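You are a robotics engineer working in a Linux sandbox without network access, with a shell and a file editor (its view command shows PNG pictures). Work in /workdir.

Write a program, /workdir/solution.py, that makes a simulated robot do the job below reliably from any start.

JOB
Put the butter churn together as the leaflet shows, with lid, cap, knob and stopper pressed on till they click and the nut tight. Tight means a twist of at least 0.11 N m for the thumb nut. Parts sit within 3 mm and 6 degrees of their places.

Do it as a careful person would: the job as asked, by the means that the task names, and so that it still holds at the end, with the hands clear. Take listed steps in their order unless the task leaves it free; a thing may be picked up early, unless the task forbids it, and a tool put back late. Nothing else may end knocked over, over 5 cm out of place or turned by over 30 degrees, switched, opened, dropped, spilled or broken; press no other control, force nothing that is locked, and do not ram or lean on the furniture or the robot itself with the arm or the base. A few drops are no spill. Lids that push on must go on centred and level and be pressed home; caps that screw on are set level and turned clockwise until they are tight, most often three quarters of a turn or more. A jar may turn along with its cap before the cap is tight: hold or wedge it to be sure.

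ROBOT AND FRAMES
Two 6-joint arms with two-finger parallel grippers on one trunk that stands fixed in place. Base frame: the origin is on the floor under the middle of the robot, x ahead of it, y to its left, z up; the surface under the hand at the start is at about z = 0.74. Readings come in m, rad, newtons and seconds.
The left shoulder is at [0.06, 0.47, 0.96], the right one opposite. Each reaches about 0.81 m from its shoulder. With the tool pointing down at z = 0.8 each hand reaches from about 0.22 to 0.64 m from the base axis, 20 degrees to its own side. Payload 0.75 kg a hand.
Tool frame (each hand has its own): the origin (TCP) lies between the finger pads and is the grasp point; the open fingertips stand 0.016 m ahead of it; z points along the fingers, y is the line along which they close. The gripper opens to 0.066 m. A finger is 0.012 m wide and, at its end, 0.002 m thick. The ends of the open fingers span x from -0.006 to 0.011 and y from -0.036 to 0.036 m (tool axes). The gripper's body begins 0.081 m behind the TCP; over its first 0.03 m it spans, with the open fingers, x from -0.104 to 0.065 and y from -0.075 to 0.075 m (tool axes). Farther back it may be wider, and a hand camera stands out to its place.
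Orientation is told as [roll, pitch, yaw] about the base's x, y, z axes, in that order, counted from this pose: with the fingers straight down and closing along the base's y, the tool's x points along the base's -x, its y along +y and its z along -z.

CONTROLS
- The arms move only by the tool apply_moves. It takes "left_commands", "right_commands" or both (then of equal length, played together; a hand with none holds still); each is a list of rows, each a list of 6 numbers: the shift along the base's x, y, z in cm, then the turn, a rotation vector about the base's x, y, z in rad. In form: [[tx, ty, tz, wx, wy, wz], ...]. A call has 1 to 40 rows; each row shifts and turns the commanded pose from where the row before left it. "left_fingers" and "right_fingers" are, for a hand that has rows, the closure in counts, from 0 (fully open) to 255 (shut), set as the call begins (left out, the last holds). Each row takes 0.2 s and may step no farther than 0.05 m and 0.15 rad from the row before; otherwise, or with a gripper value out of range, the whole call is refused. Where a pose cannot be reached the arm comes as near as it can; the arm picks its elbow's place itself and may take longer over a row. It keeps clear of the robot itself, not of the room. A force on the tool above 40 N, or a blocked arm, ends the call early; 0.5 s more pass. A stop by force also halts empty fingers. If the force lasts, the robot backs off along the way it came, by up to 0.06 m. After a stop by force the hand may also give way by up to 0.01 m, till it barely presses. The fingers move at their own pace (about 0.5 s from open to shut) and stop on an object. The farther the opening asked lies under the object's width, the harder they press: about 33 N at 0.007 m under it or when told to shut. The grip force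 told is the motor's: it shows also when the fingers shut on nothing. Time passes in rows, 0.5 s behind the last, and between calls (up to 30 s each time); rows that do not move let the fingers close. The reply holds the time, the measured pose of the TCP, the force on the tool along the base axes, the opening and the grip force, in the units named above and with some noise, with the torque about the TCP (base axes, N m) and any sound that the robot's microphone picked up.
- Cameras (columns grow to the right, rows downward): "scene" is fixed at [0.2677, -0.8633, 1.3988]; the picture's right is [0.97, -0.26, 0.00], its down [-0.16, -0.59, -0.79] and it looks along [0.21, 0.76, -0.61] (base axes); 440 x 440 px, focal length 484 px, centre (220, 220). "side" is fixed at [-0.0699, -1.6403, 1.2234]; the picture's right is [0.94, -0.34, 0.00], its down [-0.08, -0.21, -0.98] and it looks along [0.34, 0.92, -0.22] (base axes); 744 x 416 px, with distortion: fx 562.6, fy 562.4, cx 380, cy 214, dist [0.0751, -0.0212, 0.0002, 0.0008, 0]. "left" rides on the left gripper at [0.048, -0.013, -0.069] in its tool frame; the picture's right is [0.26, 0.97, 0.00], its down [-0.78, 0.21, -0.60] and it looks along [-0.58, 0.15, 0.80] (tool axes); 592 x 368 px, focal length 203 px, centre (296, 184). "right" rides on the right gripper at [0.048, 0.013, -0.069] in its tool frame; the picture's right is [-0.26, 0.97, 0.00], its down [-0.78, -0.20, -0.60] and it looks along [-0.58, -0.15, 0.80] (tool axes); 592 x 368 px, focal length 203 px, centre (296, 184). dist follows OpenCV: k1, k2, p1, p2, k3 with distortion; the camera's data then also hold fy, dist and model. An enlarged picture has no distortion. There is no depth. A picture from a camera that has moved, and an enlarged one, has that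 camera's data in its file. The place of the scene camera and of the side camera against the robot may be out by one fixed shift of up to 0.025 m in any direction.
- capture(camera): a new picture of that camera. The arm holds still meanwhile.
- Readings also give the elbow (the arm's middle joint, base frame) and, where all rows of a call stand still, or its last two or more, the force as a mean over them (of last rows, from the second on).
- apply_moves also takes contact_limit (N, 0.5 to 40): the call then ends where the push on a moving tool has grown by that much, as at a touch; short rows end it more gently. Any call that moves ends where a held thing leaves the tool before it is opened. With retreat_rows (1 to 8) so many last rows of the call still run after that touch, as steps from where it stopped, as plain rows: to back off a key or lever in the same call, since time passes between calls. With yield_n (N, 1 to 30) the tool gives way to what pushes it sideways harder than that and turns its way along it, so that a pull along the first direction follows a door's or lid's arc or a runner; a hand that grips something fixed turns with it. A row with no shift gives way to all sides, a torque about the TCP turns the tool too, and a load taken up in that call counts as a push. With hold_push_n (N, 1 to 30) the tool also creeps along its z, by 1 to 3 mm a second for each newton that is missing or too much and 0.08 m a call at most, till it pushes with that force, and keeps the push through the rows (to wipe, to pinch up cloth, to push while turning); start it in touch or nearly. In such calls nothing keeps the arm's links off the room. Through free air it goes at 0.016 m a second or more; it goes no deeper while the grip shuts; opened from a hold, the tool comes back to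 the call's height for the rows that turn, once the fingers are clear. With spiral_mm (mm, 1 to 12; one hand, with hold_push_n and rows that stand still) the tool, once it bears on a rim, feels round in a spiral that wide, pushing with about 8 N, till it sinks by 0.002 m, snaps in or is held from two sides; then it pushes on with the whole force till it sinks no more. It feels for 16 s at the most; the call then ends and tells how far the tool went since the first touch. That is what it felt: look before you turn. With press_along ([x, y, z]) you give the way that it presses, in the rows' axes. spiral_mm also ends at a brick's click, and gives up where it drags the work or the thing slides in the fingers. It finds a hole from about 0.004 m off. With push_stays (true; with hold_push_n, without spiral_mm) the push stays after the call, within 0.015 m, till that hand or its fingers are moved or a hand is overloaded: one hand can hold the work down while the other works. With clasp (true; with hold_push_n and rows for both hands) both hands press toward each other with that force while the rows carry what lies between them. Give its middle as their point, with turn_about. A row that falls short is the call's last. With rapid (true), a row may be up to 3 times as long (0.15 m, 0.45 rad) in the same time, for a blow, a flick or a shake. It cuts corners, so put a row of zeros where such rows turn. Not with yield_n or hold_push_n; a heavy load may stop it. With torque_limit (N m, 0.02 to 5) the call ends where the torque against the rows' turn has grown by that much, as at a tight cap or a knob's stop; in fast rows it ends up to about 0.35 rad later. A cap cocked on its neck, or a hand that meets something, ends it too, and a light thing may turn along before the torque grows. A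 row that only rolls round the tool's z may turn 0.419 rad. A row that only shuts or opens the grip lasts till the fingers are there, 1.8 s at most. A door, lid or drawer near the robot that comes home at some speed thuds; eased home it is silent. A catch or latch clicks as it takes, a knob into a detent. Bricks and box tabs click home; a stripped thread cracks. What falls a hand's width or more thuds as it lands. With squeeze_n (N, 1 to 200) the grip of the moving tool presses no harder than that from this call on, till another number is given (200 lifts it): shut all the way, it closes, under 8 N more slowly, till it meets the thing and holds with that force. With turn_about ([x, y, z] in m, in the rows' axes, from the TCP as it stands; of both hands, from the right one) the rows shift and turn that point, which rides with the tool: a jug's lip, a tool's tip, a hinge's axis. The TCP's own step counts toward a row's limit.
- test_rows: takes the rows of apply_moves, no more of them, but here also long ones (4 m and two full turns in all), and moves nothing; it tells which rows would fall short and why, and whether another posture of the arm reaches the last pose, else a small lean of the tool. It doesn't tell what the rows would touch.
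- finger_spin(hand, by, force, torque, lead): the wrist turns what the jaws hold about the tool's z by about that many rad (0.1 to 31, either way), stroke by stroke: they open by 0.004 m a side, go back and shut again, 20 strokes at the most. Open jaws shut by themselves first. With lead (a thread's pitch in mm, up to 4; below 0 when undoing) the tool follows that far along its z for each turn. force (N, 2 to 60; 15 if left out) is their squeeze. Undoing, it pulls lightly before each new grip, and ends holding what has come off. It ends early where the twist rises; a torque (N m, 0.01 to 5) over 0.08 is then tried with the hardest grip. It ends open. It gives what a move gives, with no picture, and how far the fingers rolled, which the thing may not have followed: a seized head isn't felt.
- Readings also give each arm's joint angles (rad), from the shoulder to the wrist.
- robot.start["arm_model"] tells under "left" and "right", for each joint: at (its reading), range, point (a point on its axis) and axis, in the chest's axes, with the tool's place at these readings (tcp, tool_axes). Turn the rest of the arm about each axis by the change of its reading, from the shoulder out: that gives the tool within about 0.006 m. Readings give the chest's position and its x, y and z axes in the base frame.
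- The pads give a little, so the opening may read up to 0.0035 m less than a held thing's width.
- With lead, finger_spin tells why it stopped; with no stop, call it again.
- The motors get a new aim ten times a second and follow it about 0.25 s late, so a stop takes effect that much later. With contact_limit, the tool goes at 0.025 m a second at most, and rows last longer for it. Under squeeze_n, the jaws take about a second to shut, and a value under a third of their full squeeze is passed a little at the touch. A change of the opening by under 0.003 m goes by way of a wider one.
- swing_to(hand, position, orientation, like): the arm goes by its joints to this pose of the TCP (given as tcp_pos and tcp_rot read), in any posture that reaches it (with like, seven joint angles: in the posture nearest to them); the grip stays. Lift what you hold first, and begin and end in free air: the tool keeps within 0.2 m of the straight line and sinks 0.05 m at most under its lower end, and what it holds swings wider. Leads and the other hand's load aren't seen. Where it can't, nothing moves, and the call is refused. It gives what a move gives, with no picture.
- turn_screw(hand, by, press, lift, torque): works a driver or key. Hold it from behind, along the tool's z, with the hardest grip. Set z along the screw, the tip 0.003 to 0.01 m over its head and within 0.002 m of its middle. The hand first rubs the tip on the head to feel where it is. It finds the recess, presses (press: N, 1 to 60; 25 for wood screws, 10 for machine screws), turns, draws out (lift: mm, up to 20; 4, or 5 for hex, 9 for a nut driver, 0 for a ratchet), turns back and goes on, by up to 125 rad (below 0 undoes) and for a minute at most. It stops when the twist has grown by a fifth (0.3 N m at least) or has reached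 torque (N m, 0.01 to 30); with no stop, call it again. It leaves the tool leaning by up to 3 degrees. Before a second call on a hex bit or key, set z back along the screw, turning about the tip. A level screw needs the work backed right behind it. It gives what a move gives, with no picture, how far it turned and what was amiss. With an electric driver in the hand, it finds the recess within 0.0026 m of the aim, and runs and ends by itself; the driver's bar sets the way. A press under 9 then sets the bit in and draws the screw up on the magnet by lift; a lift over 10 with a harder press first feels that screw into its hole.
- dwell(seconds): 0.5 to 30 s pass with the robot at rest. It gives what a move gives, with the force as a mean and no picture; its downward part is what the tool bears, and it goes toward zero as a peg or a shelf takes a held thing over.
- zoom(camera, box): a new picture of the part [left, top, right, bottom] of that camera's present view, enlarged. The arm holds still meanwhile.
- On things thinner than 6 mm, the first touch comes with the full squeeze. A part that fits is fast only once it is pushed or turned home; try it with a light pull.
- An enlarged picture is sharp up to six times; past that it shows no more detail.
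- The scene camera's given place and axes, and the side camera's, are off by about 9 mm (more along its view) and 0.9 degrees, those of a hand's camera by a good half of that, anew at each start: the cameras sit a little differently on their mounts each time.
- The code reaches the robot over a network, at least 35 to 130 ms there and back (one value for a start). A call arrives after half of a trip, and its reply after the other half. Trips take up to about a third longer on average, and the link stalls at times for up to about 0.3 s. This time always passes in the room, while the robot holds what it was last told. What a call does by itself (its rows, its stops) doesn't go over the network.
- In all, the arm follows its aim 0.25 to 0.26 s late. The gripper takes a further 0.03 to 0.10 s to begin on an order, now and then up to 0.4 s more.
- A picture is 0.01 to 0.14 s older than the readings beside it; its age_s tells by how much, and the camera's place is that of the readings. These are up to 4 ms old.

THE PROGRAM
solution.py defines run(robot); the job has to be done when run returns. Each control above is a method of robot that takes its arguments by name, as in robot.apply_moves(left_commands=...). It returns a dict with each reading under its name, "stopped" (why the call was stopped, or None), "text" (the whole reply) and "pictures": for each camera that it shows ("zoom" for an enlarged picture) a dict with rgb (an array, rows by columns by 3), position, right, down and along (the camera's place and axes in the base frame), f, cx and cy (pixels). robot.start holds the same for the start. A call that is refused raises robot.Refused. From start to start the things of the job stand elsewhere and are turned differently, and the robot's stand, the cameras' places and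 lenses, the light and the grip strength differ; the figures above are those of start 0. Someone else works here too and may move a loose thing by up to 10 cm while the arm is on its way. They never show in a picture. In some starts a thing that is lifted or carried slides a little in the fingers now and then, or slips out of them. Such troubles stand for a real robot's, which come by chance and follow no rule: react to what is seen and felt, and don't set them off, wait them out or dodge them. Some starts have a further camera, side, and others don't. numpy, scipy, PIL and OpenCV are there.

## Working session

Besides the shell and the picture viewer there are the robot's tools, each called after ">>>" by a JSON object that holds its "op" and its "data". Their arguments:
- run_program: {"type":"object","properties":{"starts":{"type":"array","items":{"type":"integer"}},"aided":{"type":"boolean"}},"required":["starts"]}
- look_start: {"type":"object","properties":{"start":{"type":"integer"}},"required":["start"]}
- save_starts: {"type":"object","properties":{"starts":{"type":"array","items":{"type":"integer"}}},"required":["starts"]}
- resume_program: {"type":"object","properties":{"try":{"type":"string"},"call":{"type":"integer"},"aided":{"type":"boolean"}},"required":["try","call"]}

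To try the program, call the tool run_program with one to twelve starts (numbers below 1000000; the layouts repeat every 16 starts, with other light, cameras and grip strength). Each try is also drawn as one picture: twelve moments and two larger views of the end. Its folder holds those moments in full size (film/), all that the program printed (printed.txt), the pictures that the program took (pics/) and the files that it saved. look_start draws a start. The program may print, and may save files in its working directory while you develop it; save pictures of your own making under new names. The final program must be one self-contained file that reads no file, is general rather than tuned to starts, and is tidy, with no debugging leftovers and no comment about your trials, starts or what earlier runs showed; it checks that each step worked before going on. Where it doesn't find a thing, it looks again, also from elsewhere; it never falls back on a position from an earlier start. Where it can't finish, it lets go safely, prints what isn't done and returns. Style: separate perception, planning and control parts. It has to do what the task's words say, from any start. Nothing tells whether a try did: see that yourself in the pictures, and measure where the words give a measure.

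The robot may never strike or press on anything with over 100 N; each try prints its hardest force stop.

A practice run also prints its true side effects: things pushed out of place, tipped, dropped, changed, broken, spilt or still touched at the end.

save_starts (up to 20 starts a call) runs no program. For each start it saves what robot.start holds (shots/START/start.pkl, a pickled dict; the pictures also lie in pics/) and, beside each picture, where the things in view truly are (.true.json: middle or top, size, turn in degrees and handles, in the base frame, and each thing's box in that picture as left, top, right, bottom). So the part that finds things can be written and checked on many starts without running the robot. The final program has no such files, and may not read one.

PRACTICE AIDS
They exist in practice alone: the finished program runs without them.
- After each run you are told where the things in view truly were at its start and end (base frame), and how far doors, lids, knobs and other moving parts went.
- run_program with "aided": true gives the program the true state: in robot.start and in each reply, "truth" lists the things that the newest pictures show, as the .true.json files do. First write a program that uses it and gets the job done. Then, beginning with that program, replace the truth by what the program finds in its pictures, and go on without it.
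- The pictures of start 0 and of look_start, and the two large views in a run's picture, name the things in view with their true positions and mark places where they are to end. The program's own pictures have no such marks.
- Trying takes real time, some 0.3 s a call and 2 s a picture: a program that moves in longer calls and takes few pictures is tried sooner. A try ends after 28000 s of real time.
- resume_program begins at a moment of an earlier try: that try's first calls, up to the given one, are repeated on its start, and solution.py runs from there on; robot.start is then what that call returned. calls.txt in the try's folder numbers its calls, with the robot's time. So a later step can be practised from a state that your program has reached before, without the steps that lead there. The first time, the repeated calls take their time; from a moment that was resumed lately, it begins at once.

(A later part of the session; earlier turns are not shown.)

View /workdir/tmp/a.png

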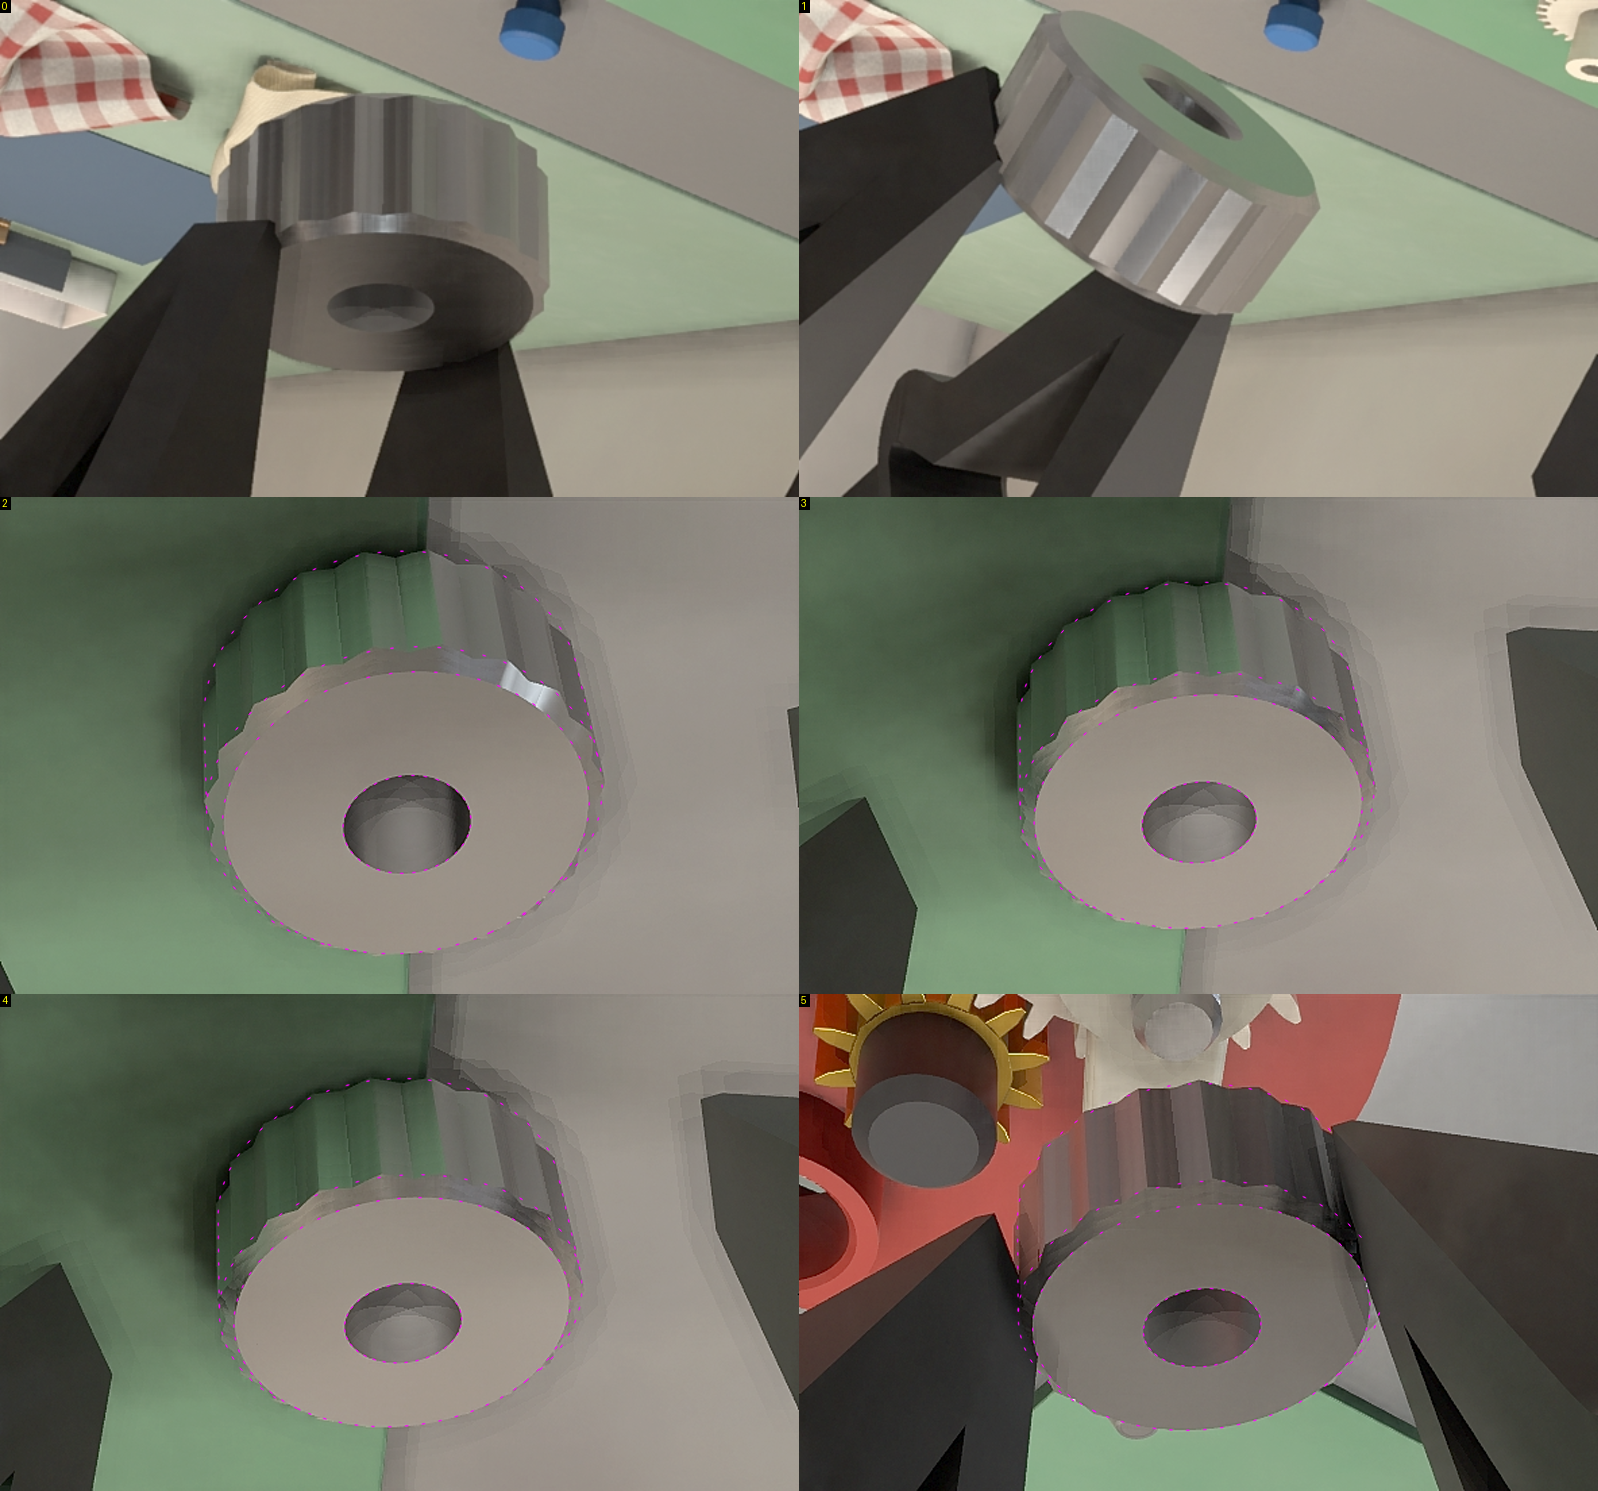

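```bash
cd /workdir; ls; cat build.sh; wc -l src/*.py; cat src/a_geometry.py src/b_shapes.py
```

```text
an5.py
build.sh
calib.py
calib_shapes.py
dv.py
exp1.py
exp2.py
exp3.py
exp4.py
exp5.py
exp6.py
exp7.py
exp8.py
job1.py
job2.py
job3.py
job4.py
ld.py
meas.py
pics
runs
shots
solution.py
src
start0
tmp
tools.py
#!/bin/bash
cat src/a_geometry.py src/b_shapes.py calib_shapes.py src/b2_parts.py src/c_fit.py src/c2_search.py src/c3_eye.py src/d_plan.py src/e_control.py src/f_hand.py src/dev.py "$@" > solution.py
python3 -c "import solution"
  177 src/a_geometry.py
   63 src/b2_parts.py
  197 src/b_shapes.py
   77 src/base0.py
   81 src/c2_search.py
  149 src/c3_eye.py
  162 src/c_fit.py
  127 src/d_plan.py
   58 src/dev.py
  150 src/e_control.py
  242 src/f_hand.py
 1483 total
"""Puts the butter churn together with two arms, guided by the hand cameras.

The file has five parts: geometry, models of the things, perception, planning
and control; the job at the end strings them together. Poses are 4 x 4
matrices, lengths are metres unless a name or comment says millimetres.
"""
import itertools

import cv2
import numpy as np
from scipy import ndimage
from scipy.spatial import ConvexHull
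from scipy.spatial.transform import Rotation

# =============================================================================
# Geometry
# =============================================================================

MM = 1e-3
DEG = np.pi / 180
X, Y, Z = np.eye(3)
TOOL_DOWN = np.diag([-1.0, 1.0, -1.0])


def unit(v):
    v = np.asarray(v, float)
    return v / np.maximum(np.linalg.norm(v, axis=-1, keepdims=True), 1e-12)


def norm(v):
    return float(np.linalg.norm(v))


def turn(vector):
    return cv2.Rodrigues(np.asarray(vector, float))[0]


def turn_vector(matrix):
    return Rotation.from_matrix(matrix).as_rotvec()


def turn_onto(a, b):
    """The smallest rotation that takes direction a to direction b."""
    axis = np.cross(unit(a), unit(b))
    if norm(axis) < 1e-9 and np.dot(a, b) < 0:
        axis = np.cross(a, [0.3, 0.5, 0.8])
    return turn(unit(axis) * angle_between(a, b))


def angle_between(a, b):
    return float(np.arccos(np.clip(unit(a) @ unit(b), -1, 1)))


def wrap(angle, period=2 * np.pi):
    return (angle + period / 2) % period - period / 2


def heading(v):
    return float(np.arctan2(v[1], v[0]))


def pose(position=(0, 0, 0), rotation=None):
    result = np.eye(4)
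    result[:3, 3] = position
    if rotation is not None:
        result[:3, :3] = rotation
    return result


def spun(angle, position=(0, 0, 0)):
    return pose(position, turn(Z * angle))


def inverse(frame):
    return pose(-frame[:3, :3].T @ frame[:3, 3], frame[:3, :3].T)


def carry(frame, points):
    return np.asarray(points, float) @ frame[:3, :3].T + frame[:3, 3]


def shifted(frame, shift):
    return pose(frame[:3, 3] + shift, frame[:3, :3])


def turned_about(frame, rotation, pivot):
    return pose(pivot + rotation @ (frame[:3, 3] - pivot), rotation @ frame[:3, :3])


def between(a, b, share):
    step = turn_vector(b[:3, :3] @ a[:3, :3].T)
    return pose(a[:3, 3] + share * (b[:3, 3] - a[:3, 3]), turn(share * step) @ a[:3, :3])


def gap(a, b):
    """Distance and angle between two poses."""
    return norm(a[:3, 3] - b[:3, 3]), norm(turn_vector(a[:3, :3] @ b[:3, :3].T))


def tool_rotation(bearing, tilt=0.0, roll=0.0):
    """Fingers down, leaning out along the bearing by tilt, rolled about themselves."""
    return turn(Z * bearing) @ turn(-Y * tilt) @ TOOL_DOWN @ turn(Z * roll)


class Kinematics:
    """One arm: waist, shoulder, elbow and a three-joint wrist, with the same signs on both sides."""

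    USED = [0, 1, 3, 4, 5, 6]
    WRIST_TO_TOOL = np.array([[0, 0, 1.0], [0, 1, 0], [-1, 0, 0]])

    def __init__(self, start, hand):
        model = start["arm_model"][hand]
        point, axis = (np.array(model[key])[self.USED] for key in ("point", "axis"))
        at = np.array(model["at"])[self.USED]
        self.shoulder = np.array(start["chest position"]) + point[1]
        self.upper = norm(point[2] - point[1])
        self.fore = norm(point[4] - point[2])
        self.hand = norm(np.array(model["tcp"]) - point[4])
        mirror = np.sign(axis[0, 2])
        self.signs = np.array([mirror, 1, 1, mirror, 1, mirror])
        self.crook = np.arccos((point[2] - point[1])[2] / self.upper) - at[1]
        self.limits = np.sort(np.array(model["range"])[self.USED] * self.signs[:, None], axis=1)

    def joints_of(self, angles):
        return np.array(angles)[self.USED] * self.signs

    def angles_of(self, q):
        return [float(a) for a in np.insert(q * self.signs, 2, 0.0)]

    def bearing(self, point):
        return heading(point - self.shoulder)

    def reach(self, point):
        return norm((point - self.shoulder)[:2])

    def slack(self, tool):
        """How much farther the wrist could go from the shoulder."""
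        return self.upper + self.fore - norm(tool[:3, 3] - tool[:3, 2] * self.hand - self.shoulder)

    def chain(self, q):
        """Axis and place of each joint, and the tool's pose."""
        waist = turn(Z * q[0])
        elbow = self.shoulder + waist @ turn(Y * (q[1] + self.crook)) @ Z * self.upper
        fore = waist @ turn(Y * (q[1] + q[2] - np.pi / 2))
        wrist = elbow + fore[:, 0] * self.fore
        rolled = fore @ turn(X * q[3])
        bent = rolled @ turn(Y * q[4])
        tool = pose(wrist + bent[:, 0] * self.hand, bent @ turn(X * q[5]) @ self.WRIST_TO_TOOL)
        axes = np.array([Z, waist[:, 1], waist[:, 1], fore[:, 0], rolled[:, 1], bent[:, 0]])
        return axes, np.array([self.shoulder, self.shoulder, elbow, wrist, wrist, wrist]), tool

    def forward(self, q):
        return self.chain(q)[2]

    def jacobian(self, q):
        axes, places, tool = self.chain(q)
        return np.hstack([np.cross(axes, tool[:3, 3] - places), axes]).T

    def solve(self, tool, slack=0.0):
        """Joint angles for a tool pose, or None where the arm keeps less than slack in hand."""
        wrist = tool[:3, 3] - tool[:3, 2] * self.hand - self.shoulder
        span, a, b = norm(wrist), self.upper, self.fore
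        if not 0.12 < span < a + b - slack - 1e-5:
            return None
        waist = heading(wrist)
        shoulder = (np.arccos(wrist[2] / span) - self.crook
                    - np.arccos((a * a + span * span - b * b) / (2 * a * span)))
        elbow = np.pi + self.crook - np.arccos((a * a + b * b - span * span) / (2 * a * b))
        m = (turn(Z * waist) @ turn(Y * (shoulder + elbow - np.pi / 2))).T @ tool[:3, :3] @ self.WRIST_TO_TOOL.T
        q = np.array([waist, shoulder, elbow, np.arctan2(m[1, 0], -m[2, 0]),
                      np.arccos(np.clip(m[0, 0], -1, 1)), np.arctan2(m[0, 1], m[0, 2])])
        if slack and (np.any(q < self.limits[:, 0] + 0.1) or np.any(q > self.limits[:, 1] - 0.1)
                      or q[4] < 0.2 or abs(q[3]) > 1.7):
            return None
        return q


# =============================================================================
# Models of the things
# =============================================================================

class Shape:
    """Creases, round walls and solid cores of a rigid thing. Built in mm, kept in metres.

    A crease sample is a row of: point, tangent, the normals of its two faces,
    whether it is convex, and how far it lies inside its own core.
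    A spot is a row of: point, normal and the number of its material.
    """

    def __init__(self):
        self.creases = np.zeros((0, 14))
        self.spots = np.zeros((0, 7))
        self.walls, self.cylinders, self.blocks = [], [], []

    def crease(self, points, tangents, first, second, convex=True, inset=0.0):
        columns = np.broadcast_arrays(np.asarray(points, float) * MM, tangents, first, second)
        flags = np.tile([convex, inset * MM], (len(columns[0]), 1))
        self.creases = np.vstack([self.creases, np.hstack([*columns, flags])])

    def spot(self, points, normals, material):
        points, normals = np.broadcast_arrays(np.asarray(points, float) * MM, normals)
        number = np.full((len(points), 1), MATERIALS.index(material))
        self.spots = np.vstack([self.spots, np.hstack([points, normals, number])])

    def lathe(self, profile, material=None, at=(0, 0), faint=(), solid=True):
        """A turned form. The (radius, height) profile runs out, up and in again round the material."""
        profile, centre = np.array(profile, float), np.r_[at, 0.0]
        steps = np.diff(profile, axis=0)
        normals = unit(steps[:, ::-1] * [1, -1])
        for k, (radius, height) in enumerate(profile):
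            a, b = max(k - 1, 0), min(k, len(steps) - 1)
            if radius == 0 or k in faint:
                continue
            ring = circle(round(8 * np.sqrt(round(radius))) * 2)
            convex = steps[a, 0] * steps[b, 1] - steps[a, 1] * steps[b, 0] >= 0
            sunk = normals[a, 0] < -0.1 and normals[b, 1] < 0.99
            self.crease(centre + ring * radius + Z * height, np.cross(Z, ring),
                        ring * normals[a, 0] + Z * normals[a, 1], ring * normals[b, 0] + Z * normals[b, 1],
                        convex, 4.0 * sunk)
        for (r0, z0), (r1, z1), normal in zip(profile, profile[1:], normals):
            if z1 > z0:
                self.walls.append(np.array([*at, r0, z0, r1, z1]) * MM)
                if solid:
                    self.cylinders.append(np.array([*at, min(r0, r1) - 0.25, z0, z1]) * MM)
            length = np.hypot(r1 - r0, z1 - z0)
            if material and length > 2.5 and z1 >= z0:
                for share in (0.5,) if length < 9 else (0.25, 0.75):
                    ring = circle(10)
                    self.spot(centre + ring * (r0 + share * (r1 - r0)) + Z * (z0 + share * (z1 - z0)),
                              ring * normal[0] + Z * normal[1], material)
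        return self

    def prism(self, outline, low, high, material=None, hidden=(), step=2.0, hole=False):
        """A convex outline (anticlockwise) drawn up from low to high; hidden sides join other material."""
        corners = np.c_[np.array(outline, float), np.zeros(len(outline))]
        sides = np.roll(corners, -1, axis=0) - corners
        normals = np.cross(unit(sides), Z)
        for k, (corner, side, normal) in enumerate(zip(corners, sides, normals)):
            if k in hidden:
                continue
            along = corner + spread(norm(side), step)[:, None] * side
            self.crease(along + Z * high, unit(side), -normal if hole else normal, Z)
            if hole:
                continue
            self.crease(along + Z * low, unit(side), normal, -Z)
            if (k - 1) % len(corners) not in hidden and normal @ normals[k - 1] < 0.8:
                heights = low + spread(high - low, 1.5 * step) * (high - low)
                self.crease(corner + heights[:, None] * Z, Z, normal, normals[k - 1])
            if material and norm(side) > 8:
                grid = [corner + u * side + Z * (low + v * (high - low)) for u in (0.2, 0.5, 0.8) for v in (0.3, 0.7)]
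                self.spot(grid, normal, material)
        if not hole:
            if material:
                self.spot((corners + corners.mean(axis=0)) / 2 + Z * high, Z, material)
            offsets = np.r_[np.sum(normals * corners, axis=1), high, -low] - 0.12
            self.blocks.append(np.c_[np.vstack([normals, Z, -Z]), offsets * MM])
        return self

    def taper(self, near, far, material=None, step=1.5):
        """A block between two rings of corners; of the far ring's own edges none is drawn."""
        near, far = np.array(near, float), np.array(far, float)
        middle = np.mean([near, far], axis=(0, 1))

        def outward(a, b, c):
            normal = unit(np.cross(b - a, c - a))
            return normal * np.sign(normal @ (a - middle))

        following = np.roll(near, -1, axis=0)
        faces = [outward(*corners) for corners in zip(near, following, far)]
        end = outward(*near[:3])
        for k, face in enumerate(faces):
            for goal, neighbour in ((following[k], end), (far[k], faces[k - 1])):
                edge = goal - near[k]
                self.crease(near[k] + spread(norm(edge), step)[:, None] * edge, unit(edge), face, neighbour)
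        if material:
            self.spot((near + following + far + np.roll(far, -1, axis=0)) / 4, np.array(faces), material)
        return self.solid(np.vstack([near, far]))

    def solid(self, corners):
        planes = np.unique(ConvexHull(corners).equations.round(5), axis=0)
        self.blocks.append(np.c_[planes[:, :3], (-planes[:, 3] - 0.12) * MM])
        return self

    def teeth(self, count, phase, flank, low, high):
        """Gear teeth; the flank is a list of (radius, half width) from root to tip."""
        outline = np.array([(r, -w) for r, w in flank] + [(r, w) for r, w in flank[::-1]])
        for k in range(count):
            rotation = turn(Z * (phase + 2 * np.pi * k / count))[:2, :2]
            self.prism(outline @ rotation.T, low, high, hidden=(len(outline) - 1,), step=3.0)
        return self

    def joined(self, other, frame):
        """This shape with another one on it, which stands upright in the given frame."""
        whole = Shape()
        rotation, shift = frame[:3, :3], frame[:3, 3]
        creases, spots = other.creases.copy(), other.spots.copy()
        creases[:, :12] = (creases[:, :12].reshape(-1, 3) @ rotation.T).reshape(-1, 12)
        spots[:, :6] = (spots[:, :6].reshape(-1, 3) @ rotation.T).reshape(-1, 6)
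        creases[:, :3] += shift
        spots[:, :3] += shift
        whole.creases, whole.spots = np.vstack([self.creases, creases]), np.vstack([self.spots, spots])

        def foot(row):
            return carry(frame, [row[0], row[1], 0])[:2]

        whole.walls = self.walls + [np.r_[foot(w), w[2:] + [0, shift[2], 0, shift[2]]] for w in other.walls]
        whole.cylinders = self.cylinders + [np.r_[foot(c), c[2], c[3:] + shift[2]] for c in other.cylinders]
        whole.blocks = self.blocks + [np.c_[b[:, :3] @ rotation.T, b[:, 3] + b[:, :3] @ rotation.T @ shift]
                                      for b in other.blocks]
        return whole

    def hides(self, points, eye):
        """Which of the points the shape covers from the eye, both in its own frame."""
        rays = eye - points
        covered = np.zeros(len(points), bool)
        with np.errstate(divide="ignore", invalid="ignore"):
            for x, y, radius, low, high in self.cylinders:
                flat = points[:, :2] - (x, y)
                a, b = np.sum(rays[:, :2] ** 2, axis=1), np.sum(flat * rays[:, :2], axis=1)
                root = np.sqrt(b * b - a * (np.sum(flat ** 2, axis=1) - radius ** 2))
                ends = (np.array([[low + 0.1 * MM], [high - 0.1 * MM]]) - points[:, 2]) / rays[:, 2]
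                enter = np.maximum(np.maximum((-b - root) / a, ends.min(axis=0)), 0)
                covered |= enter < np.minimum(np.minimum((root - b) / a, ends.max(axis=0)), 1)
            for planes in self.blocks:
                rate = planes[:, :3] @ rays.T
                share = (planes[:, 3:] - planes[:, :3] @ points.T) / rate
                covered |= (np.where(rate < 0, share, 0).max(axis=0) < np.where(rate >= 0, share, 1).min(axis=0))
        return covered

    def outline(self, eye):
        """Points and tangents of all edges that show from the eye."""
        rows = self.creases
        rays = unit(eye - rows[:, :3])
        first, second = (np.sum(rays * rows[:, k:k + 3], axis=1) > 0.03 for k in (6, 9))
        keep = np.where(rows[:, 12] > 0, first | second, first & second)
        points, tangents, insets = [rows[keep, :3]], [rows[keep, 3:6]], [rays[keep] * rows[keep, 13:]]
        for x, y, r0, z0, r1, z1 in self.walls:
            flat = eye[:2] - (x, y)
            cosine = (r0 + (r1 - r0) / (z1 - z0) * (eye[2] - z0)) / max(norm(flat), 1e-6)
            if abs(cosine) > 0.97:
                continue
            for side in (-1, 1):
                out = turn(Z * (heading(flat) + side * np.arccos(cosine)))[:, 0]
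                low, high = out * r0 + (x, y, z0), out * r1 + (x, y, z1)
                shares = spread(z1 - z0, max(1.3 * MM, (z1 - z0) / 25))
                points.append(low + shares[:, None] * (high - low))
                tangents.append(np.tile(unit(high - low), (len(shares), 1)))
                insets.append(np.zeros((len(shares), 3)))
        points, tangents, insets = map(np.vstack, (points, tangents, insets))
        seen = ~self.hides(points + insets, eye)
        return points[seen], tangents[seen]

    def patches(self, eye):
        """Points and materials of the spots that show from the eye."""
        rows = self.spots[np.sum(unit(eye - self.spots[:, :3]) * self.spots[:, 3:6], axis=1) > 0.25]
        rows = rows[~self.hides(rows[:, :3], eye)]
        return rows[:, :3], rows[:, 6].astype(int)


def circle(count):
    angles = np.arange(count) * 2 * np.pi / count
    return np.c_[np.cos(angles), np.sin(angles), np.zeros(count)]


def spread(length, step):
    count = max(1, round(length / step))
    return (np.arange(count) + 0.5) / count


def box(x0, x1, half):
    return np.array([(x0, -half), (x1, -half), (x1, half), (x0, half)])


MATERIALS = ["red", "blue", "wood", "brass", "black", "ivory", "steel"]
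```

```bash
cd /workdir; cat src/calib_shapes.py 2>/dev/null || cat calib_shapes.py; cat src/b2_parts.py src/c_fit.py
```

```text
def mk(name,d):
    S=Shape()
    if name=='jaws':
        for side in (-1,1):
            def ring(z,a,b,i,o): return [(x,side*(d['w']/2+y),z) for x,y in ((a,i),(a,o),(-b,o),(-b,i))]
            S.taper(ring(16,d['a0'],d['b0'],d['i0'],d['o0']),ring(-22,d['a1'],d['b1'],d['i1'],d['o1']),'black')
        return S
    if name=='cap': return S.lathe([(0,0),(d['r'],0),(d['r'],d['h1']),(d['r2'],d['h']),(0,d['h'])],'black')
    if name=='knob': return S.lathe([(0,0),(d['r'],0),(d['r'],d['h1']),(d['r2'],d['h']),(0,d['h'])],'wood')
    if name=='stopper': return S.lathe([(0,0),(d['r0'],0),(d['r1'],d['h0']),(d['r1'],d['h1']),(d['r'],d['h1']),(d['r'],d['h2']),(d['r2'],d['h']),(0,d['h'])],'blue',faint=(2,))
    if name=='nut': return S.lathe([(0,0),(d['r0'],0),(d['r'],d['h0']),(d['r'],d['h1']),(d['r2'],d['h']),(d['ri'],d['h']),(d['ri'],2)],'steel',faint=(6,))
    if name=='gear':
        S.lathe([(0,0),(d['r'],0),(d['r'],d['h']),(5.5,d['h'])],'brass',faint=(3,))
        S.teeth(12,15*DEG,[(d['r'],d['w0']),(12,d['w1']),(d['rt'],d['w2'])],d['z0'],d['h']-d['z0'])
        return S.prism(box(-d['s'],d['s'],d['s']),0,d['h'],hole=True)
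    if name=='wheel':
        S.lathe([(0,0),(d['r'],0),(d['r'],d['h']),(d['rh'],d['h']),(d['rh'],d['hh']),(d['ri'],d['hh']),(d['ri'],9)],'ivory',faint=(6,))
        S.teeth(int(d['n']),d['ph']*DEG,[(d['r'],d['w0']),(d['rm'],d['w1']),(d['rt'],d['w2'])],d['z0'],d['h']-d['z0'])
        S.prism(box(9,d['L'],d['aw']),d['a0'],d['a1'],'ivory',hidden=(3,))
        return S.lathe([(d['rp'],d['a1']),(d['rp'],d['p1']),(d['rp2'],d['ph1']),(0,d['ph1'])],'steel',at=(d['px'],0))
    if name=='lid':
        S.lathe([(d['ru'],0),(51,d['h0']),(d['r'],d['h0']),(d['r'],d['h']),(12,d['h'])],'red',faint=(4,))
        S.lathe([(d['rb'],d['hb']),(d['rbi'],d['hb']),(d['rbi'],5)],'brass',faint=(2,))
        S.lathe([(d['rf'],d['h']),(d['rf'],d['hf']),(d['rfi'],d['hf']),(d['rfi'],5)],'red',at=(d['fx'],0),faint=(3,))
        S.lathe([(d['rs'],d['h']),(d['rs'],d['hs']),(d['rp'],d['hs'])],'red',at=(d['px'],0),faint=(2,))
        return S.lathe([(d['rp'],d['hs']),(d['rp'],d['hp']),(d['rt'],d['hp']),(d['rt'],d['ht1']),(d['rt2'],d['ht']),(0,d['ht'])],'steel',at=(d['px'],0))
    if name=='jar':
        S.lathe([(d['r'],d['z0']),(d['r'],d['h']),(d['ri'],d['h'])],solid=False)
        S.lathe([(d['ro'],d['zr']),(d['rr'],d['zr'])],solid=False)
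        return S.lathe([(d['rs'],d['zf']),(d['rs'],d['hs']),(d['rf'],d['hs']),(d['rh'],d['hf']),(d['rh'],8)],'ivory',faint=(4,))
    if name=='paddle':
        S.lathe([(0,0),(d['r0'],0),(d['r'],d['h0']),(d['r'],d['h1']),(2.5,d['h1'])],'steel',faint=(2,4))
        S.prism(box(-d['s'],d['s'],d['s']),d['h1'],d['h2'],step=1.5)
        S.lathe([(d['rp'],d['h2']),(d['rp'],d['h3']),(d['rp2'],d['h']),(0,d['h'])])
        for k in range(4):
            lo,hi=(d['b0'],d['b1']) if k%2==0 else (d['b2'],d['b3'])
            S.prism(box(d['bi'],d['bo'],d['bw'])@turn(Z*k*np.pi/2)[:2,:2].T,lo,hi,'wood',step=3.5)
        return S
DIM=dict(
cap=dict(r=8,h1=11,r2=6,h=13),knob=dict(r=9.5,h1=30,r2=7,h=32),
stopper=dict(r0=7.8,r1=9.8,h0=3.5,h1=10,r=13,h2=20,r2=11,h=22),
nut=dict(r0=12,r=13.1,h0=1,h1=11,r2=12,h=12,ri=4.1),
gear=dict(r=9.5,h=9.5,w0=1.6,w1=1.1,rt=14,w2=.4,z0=.2,s=3.8),
wheel=dict(r=22.5,h=8,rh=11,hh=28,ri=5,n=25,ph=0,w0=1.7,rm=25.5,w1=1.2,rt=27.5,w2=.4,z0=.2,L=58,aw=7,a0=24,a1=28,rp=3.5,p1=44.5,rp2=2.3,ph1=46,px=52),
lid=dict(ru=50,h0=9,r=58,h=15,rb=11,hb=15.4,rbi=5,rf=13,hf=27,rfi=10,fx=-34,rs=11,hs=17,px=37,rp=4.7,hp=46,rt=3.8,ht1=56,rt2=2.5,ht=57.5),
jar=dict(r=55.5,z0=1,h=130,ri=52,ro=54,zr=1.5,rr=44,rs=11,zf=7,hs=23,rf=8.3,rh=4.6,hf=19),
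paddle=dict(r0=3,r=4.5,h0=2,h1=131,s=3,h2=141,rp=2.3,h3=146.5,rp2=1.4,h=148,b0=24,b1=52,b2=60,b3=88,bi=5,bo=41,bw=2.5))

DIM['jaws']=dict(w=66,a0=6,b0=6,i0=0,o0=2,a1=17,b1=17,i1=3,o1=16)
DIM['jaws']=dict(w=66,a0=6,b0=3.94,i0=-.1,o0=1.63,a1=13.53,b1=17.53,i1=3.73,o1=18.59)
DIM['knob'].update(r2=7.5)
DIM['gear'].update(r=9.45,h=9.6,w0=1.3,w1=1.1,w2=.4,z0=.1,s=3.55)
DIM['nut'].update(r=13,h1=10.5,h=11.5,ri=4.2)
DIM['wheel'].update(n=26,r=23.5,h=9.4,rm=26,rt=28,w0=1.3,w1=1.25,w2=.35,hh=30,ri=5.35,L=58.2,aw=7,a0=24,a1=28.7,rp=2.9,p1=44.6,rp2=2.3,ph1=45.5,px=51)
DIM['lid'].update(h0=8.5,rb=11.5,rbi=5.35,rf=14,hf=25.8,rfi=10.5,rs=11.2,hs=16.7,px=38.1,rp=4.9,hp=47.7,rt=4,ht1=55.5,rt2=3,ht=57.5)
DIM['stopper'].update(h2=19.8)
DIM['jar'].update(ri=52,ro=54,rr=42.3,hs=24.7,rf=8.35,rh=5.3,hf=20)
DIM['paddle'].update(r=5,r0=3.5,h1=129.5,s=3.2,h2=139,rp=2.5,h3=146,rp2=1.7,h=147.8,b0=23.5,b1=50,b2=56.5,b3=83,bi=6,bw=2.75)
DIM['jar'].update(ri=51.6,ro=54.1,rr=42.2,zr=0,rs=11.1,hs=23.3,rf=8.3,rh=5.2,hf=20.1,zf=7.3)
DIM['lid'].update(ru=48.5,h0=8.2,h=14.2,rb=11.5,hb=15.2,rbi=5.3,rf=13.9,hf=25.8,rfi=10,fx=-34,rs=11,hs=16.2,px=38,rp=5,hp=47.3,rt=4,ht=57.6)
DIM['wheel'].update(h=9.6,hh=30.2,a0=25.6,a1=29.6,rp=3.4,ph1=46.1,p1=45.1,px=50.7,L=58.1)
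DIM['paddle'].update(h1=129.8,h2=139.3,rp=2.6,h3=145.6,b0=23.7,b1=50.7,b2=57.9,b3=84.7)
DIM['stopper'].update(r0=8,h0=4,h2=19.9)


FULL_OPENING = 0.066
FINGERTIP = np.array([3.0, 0, 16.0]) * MM
TABLE, BOARD = 0.74, 0.748
POST, FILLER, CRANK = 38.0, -34.0, 50.7


def finger_ring(z, opening, side):
    """Corners of a finger's section, in mm."""
    back = 16 - z
    near, far, inner, outer = 8 + 0.198 * back, -1.94 - 0.358 * back, 0.101 * back - 0.1, 1.63 + 0.446 * back
    return [(x, side * (opening / MM / 2 + y), z) for x, y in ((near, inner), (near, outer), (far, outer), (far, inner))]


def jaws(opening):
    """The two fingers in the tool's frame."""
    shape = Shape()
    for side in (-1, 1):
        shape.taper(finger_ring(16, opening, side), finger_ring(-22, opening, side), "black")
        shape.solid(finger_ring(-21, opening, side) + finger_ring(-42, opening, side))
        shape.solid([(x, side * (opening / MM / 2 + y), z) for y in (6.2, 31) for x, z in
                     ((-24, -41), (20, -39), (26.5, -45), (28, -52), (24, -58), (20, -80), (-25, -80))])
    return shape


class Part:
    """A loose thing: its looks, its bulk as cylinders (x, y, radius, low, high), and how it is held.

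    The fingertips close on the grip point, along the part's y turned by one of the grip's turns.
    period is the turn after which it looks the same, 0 for a round thing.
    """

    def __init__(self, name, shape, bulk, material, grip, width, turns=None, period=0.0, lies=None):
        self.name, self.shape, self.material, self.period, self.lies = name, shape, material, period, lies
        self.bulk, self.grip, self.width = np.array(bulk) * MM, np.array(grip) * MM, width * MM
        self.turns = None if turns is None else np.array(turns) * DEG
        self.hull = np.vstack([circle(12 if r < 0.02 else 24) * r + (x, y, z) for x, y, r, low, high in self.bulk
                               for z in np.linspace(low, high, 2 + int((high - low) / 0.03))])
        self.height = self.hull[:, 2].max()
        self.middle = np.array([0, 0, self.height / 2])
        self.size = float(np.ptp(self.hull, axis=0).max())


def _m(n): return mk(n, DIM[n])


PARTS = {part.name: part for part in [
    Part("jar", _m("jar"), [(0, 0, 56, 0, 130)], None, (0, 53.7, 108), 4),
    Part("paddle", _m("paddle"), [(0, 0, 6, 0, 148), (0, 0, 41, 23, 83)], "wood", (0, 0, 124), 10,
         period=np.pi, lies=112),
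    Part("lid", _m("lid"), [(0, 0, 58, 0, 15), (POST, 0, 5, 15, 58), (FILLER, 0, 14, 15, 26)], "red",
         (POST, 0, 32), 10, turns=(90, 270), period=2 * np.pi),
    Part("gear", _m("gear"), [(0, 0, 14, 0, 9.6)], "brass", (0, 0, 2.5), 27,
         turns=range(0, 360, 30), period=np.pi / 2),
    Part("cap", _m("cap"), [(0, 0, 8, 0, 13)], "black", (0, 0, 3.5), 16, lies=90),
    Part("wheel", _m("wheel"), [(0, 0, 28, 0, 9.5), (0, 0, 11, 9, 30), (22, 0, 7, 23, 29), (36, 0, 7, 23, 29),
                                (CRANK, 0, 8, 23, 29), (CRANK, 0, 3, 29, 46)], "ivory", (0, 0, 15), 22,
         turns=(0, 180), period=2 * np.pi),
    Part("nut", _m("nut"), [(0, 0, 13.3, 0, 11.5)], "steel", (0, 0, 3.5), 26),
    Part("knob", _m("knob"), [(0, 0, 9.5, 0, 32)], "wood", (0, 0, 14), 19, lies=90),
    Part("stopper", _m("stopper"), [(0, 0, 10, 0, 10), (0, 0, 13, 10, 22)], "blue", (0, 0, 12.5), 26, lies=75),
]}
# =============================================================================
# Perception
# =============================================================================

class View:
    """A picture with the pose of its camera and the things that stand in its way."""

    def __init__(self, picture, camera=None, screens=()):
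        self.rgb = picture["rgb"]
        self.f, self.centre = picture["f"], np.array([picture["cx"], picture["cy"]]) - 0.5
        self.camera = camera_pose(picture) if camera is None else camera
        self.screens = list(screens)
        self.size = np.array(self.rgb.shape[1::-1])
        self.tones = np.log(self.rgb.astype(np.float32) + 20)
        self.blurs = {}

    @property
    def eye(self):
        return self.camera[:3, 3]

    def blurred(self, sigma):
        if sigma not in self.blurs:
            self.blurs[sigma] = cv2.GaussianBlur(self.tones, (0, 0), sigma)
        return self.blurs[sigma]

    def project(self, points):
        local = (np.asarray(points) - self.eye) @ self.camera[:3, :3]
        return self.centre + self.f * local[..., :2] / np.maximum(local[..., 2:], 1e-3)

    def ray(self, pixels):
        flat = (np.asarray(pixels, float) - self.centre) / self.f
        return unit(np.concatenate([flat, np.ones_like(flat[..., :1])], axis=-1) @ self.camera[:3, :3].T)

    def on_level(self, pixels, height):
        rays = self.ray(pixels)
        return self.eye + rays * (height - self.eye[2]) / np.minimum(rays[..., 2:], -1e-3)

    def scale(self, point):
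        """Pixels per metre at a point."""
        return self.f / np.maximum((point - self.eye) @ self.camera[:3, 2], 0.02)

    def shows(self, points, margin=3):
        pixels = self.project(points)
        free = np.all((pixels > margin) & (pixels < self.size - 1 - margin), axis=1)
        for shape, frame in self.screens:
            back = inverse(frame)
            free &= ~shape.hides(carry(back, points), carry(back, self.eye))
        return free

    def edges(self, shape, frame):
        """A shape's edge points in its own frame, their pixels and their normals in the picture."""
        points, tangents = shape.outline(carry(inverse(frame), self.eye))
        placed = carry(frame, points)
        pixels = self.project(placed)
        along = self.project(placed + tangents @ frame[:3, :3].T * 1e-4) - pixels
        keep = self.shows(placed) & (np.hypot(*along.T) > 0.15e-4 * self.scale(frame[:3, 3]))
        return points[keep], pixels[keep], unit(along[keep])[:, ::-1] * [1, -1]

    def steps(self, pixels, normals, pace, reach=9, most=4):
        """Offsets and strengths of the strongest colour steps across each edge point."""
        image = self.blurred(round(max(0.6, 0.55 * pace), 1))
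        offsets = np.arange(-reach - 2, reach + 3) * pace
        across = pixels[:, None] + offsets[None, :, None] * normals[:, None]
        aside = (normals[:, ::-1] * [1, -1])[:, None] * max(pace, 1.2)
        lines = [cv2.remap(image, (across + k * aside).astype(np.float32), None, cv2.INTER_LINEAR,
                           borderMode=cv2.BORDER_REPLICATE) for k in (-1, 0, 1)]
        mean = sum(lines) / 3
        slope = np.sqrt(np.mean((mean[:, 2:] - mean[:, :-2]) ** 2, axis=2))
        sideways = np.sqrt(np.mean((lines[2] - lines[0])[:, 2:-2] ** 2, axis=2)) * pace / max(pace, 1.2)
        left, middle, right = slope[:, :-2], slope[:, 1:-1], slope[:, 2:]
        peak = (middle > left) & (middle >= right) & (middle > 1.3 * sideways)
        faint = max(0.02, 2.5 * np.median(slope.min(axis=1) + np.quantile(slope, 0.3, axis=1)))
        strength = np.where(peak, middle ** 2 / (middle ** 2 + (1.5 * faint) ** 2), 0)
        place = offsets[2:-2] + pace * 0.5 * (left - right) / np.minimum(left - 2 * middle + right, -1e-6) * peak
        best = np.argsort(-middle * peak, axis=1)[:, :most]
        return np.take_along_axis(place, best, 1), np.take_along_axis(strength, best, 1)


def camera_pose(picture):
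    axes = Rotation.from_matrix(np.array([picture["right"], picture["down"], picture["along"]]).T)
    return pose(picture["position"], axes.as_matrix())


class Fit:
    """A fitted pose, the share of the edges that were found, and the pose's uncertainty."""

    def __init__(self, frame, score=0.0, count=0, spread_of_pose=None):
        self.frame, self.score, self.count, self.covariance = frame, score, count, spread_of_pose
        self.colour, self.hand = 0.5, None

    @property
    def merit(self):
        return self.score * (0.5 + 0.5 * self.colour) * min(1.0, self.count / 40)

    def doubt(self, point=(0, 0, 0)):
        """Standard deviation of a point of the thing, in its worst direction."""
        if self.covariance is None:
            return np.inf
        rates = np.hstack([np.eye(3), np.cross(np.eye(3), np.asarray(point, float)).T])
        return float(np.sqrt(np.linalg.eigvalsh(rates @ self.covariance @ rates.T)[-1]))


def fit_pose(shape, guess, views, search=2 * MM, freedom=(20 * MM, 0.3, 0.3), anchor=None):
    """Moves a shape from a guess until its edges lie on the pictures' edges.

    freedom says how far the place, the lean and the spin may differ from the anchor's.
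    A thing that changes between the views has a list of shapes.
    """
    shapes = shape if isinstance(shape, list) else [shape] * len(views)
    frame, anchor = guess.copy(), guess if anchor is None else anchor
    stiffness = np.diag(1 / np.repeat(freedom, (3, 2, 1)) ** 2)
    finest = min(1 / view.scale(frame[:3, 3]) for view in views)
    widths = [search]
    while widths[-1] > 3.5 * finest:
        widths.append(widths[-1] * 0.55)
    for width in widths + [widths[-1]]:
        matches = []
        for view, shown in zip(views, shapes):
            points, pixels, normals = view.edges(shown, frame)
            scales = view.scale(carry(frame, points))
            near = scales > 1.45 * scales.min(initial=np.inf)
            for group in (near, ~near):
                if group.sum() >= 8:
                    scale = scales[group].mean()
                    offsets, strengths = view.steps(pixels[group], normals[group], max(0.8, width * scale / 7))
                    found = np.sum(pixels[group] * normals[group], axis=1)[:, None] + offsets
                    matches.append((view, points[group], normals[group], found, strengths,
                                    max(0.7, width * scale / 4), scale))
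        if not matches:
            return Fit(guess)
        linear = [(*edge_misses(view, frame, points, normals, found), strengths, sigma)
                  for view, points, normals, found, strengths, sigma, _ in matches]
        homeward = np.r_[frame[:3, :3].T @ (anchor[:3, 3] - frame[:3, 3]),
                         turn_vector(frame[:3, :3].T @ anchor[:3, :3])]
        step = np.zeros(6)
        for ease in (1.6, 1.2, 1.0, 0.8):
            normal, pull = stiffness.copy(), stiffness @ homeward
            for misses, rates, strengths, sigma in linear:
                likely = strengths * np.exp(-0.5 * ((misses - (rates @ step)[:, None]) / (sigma * ease)) ** 2)
                weights = likely / (likely.sum(axis=1, keepdims=True) + 0.15) / (sigma * ease) ** 2
                normal += rates.T @ (rates * weights.sum(axis=1)[:, None])
                pull += rates.T @ np.sum(weights * misses, axis=1)
            step = np.linalg.solve(normal, pull)
        frame = frame @ pose(step[:3], turn(step[3:]))
    hits = []
    for view, points, normals, found, strengths, _, scale in matches:
        misses, _ = edge_misses(view, frame, points, normals, found)
        hits.append(np.max(strengths * np.exp(-0.5 * (misses / max(0.9, 0.18 * MM * scale)) ** 2), axis=1))
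    hits = np.concatenate(hits)
    return Fit(frame, float(hits.mean()), len(hits), np.linalg.inv(normal))


def edge_misses(view, frame, points, normals, found):
    """Pixels from each edge point to its candidates, and how they change with the pose."""
    seen = inverse(view.camera) @ frame
    local = carry(seen, points)
    flat = local[:, :2] / local[:, 2:]
    misses = found - np.sum((view.centre + view.f * flat) * normals, axis=1)[:, None]
    gradient = view.f / local[:, 2:] * np.c_[normals, -np.sum(normals * flat, axis=1)] @ seen[:3, :3]
    return misses, np.hstack([gradient, np.cross(points, gradient)])
```

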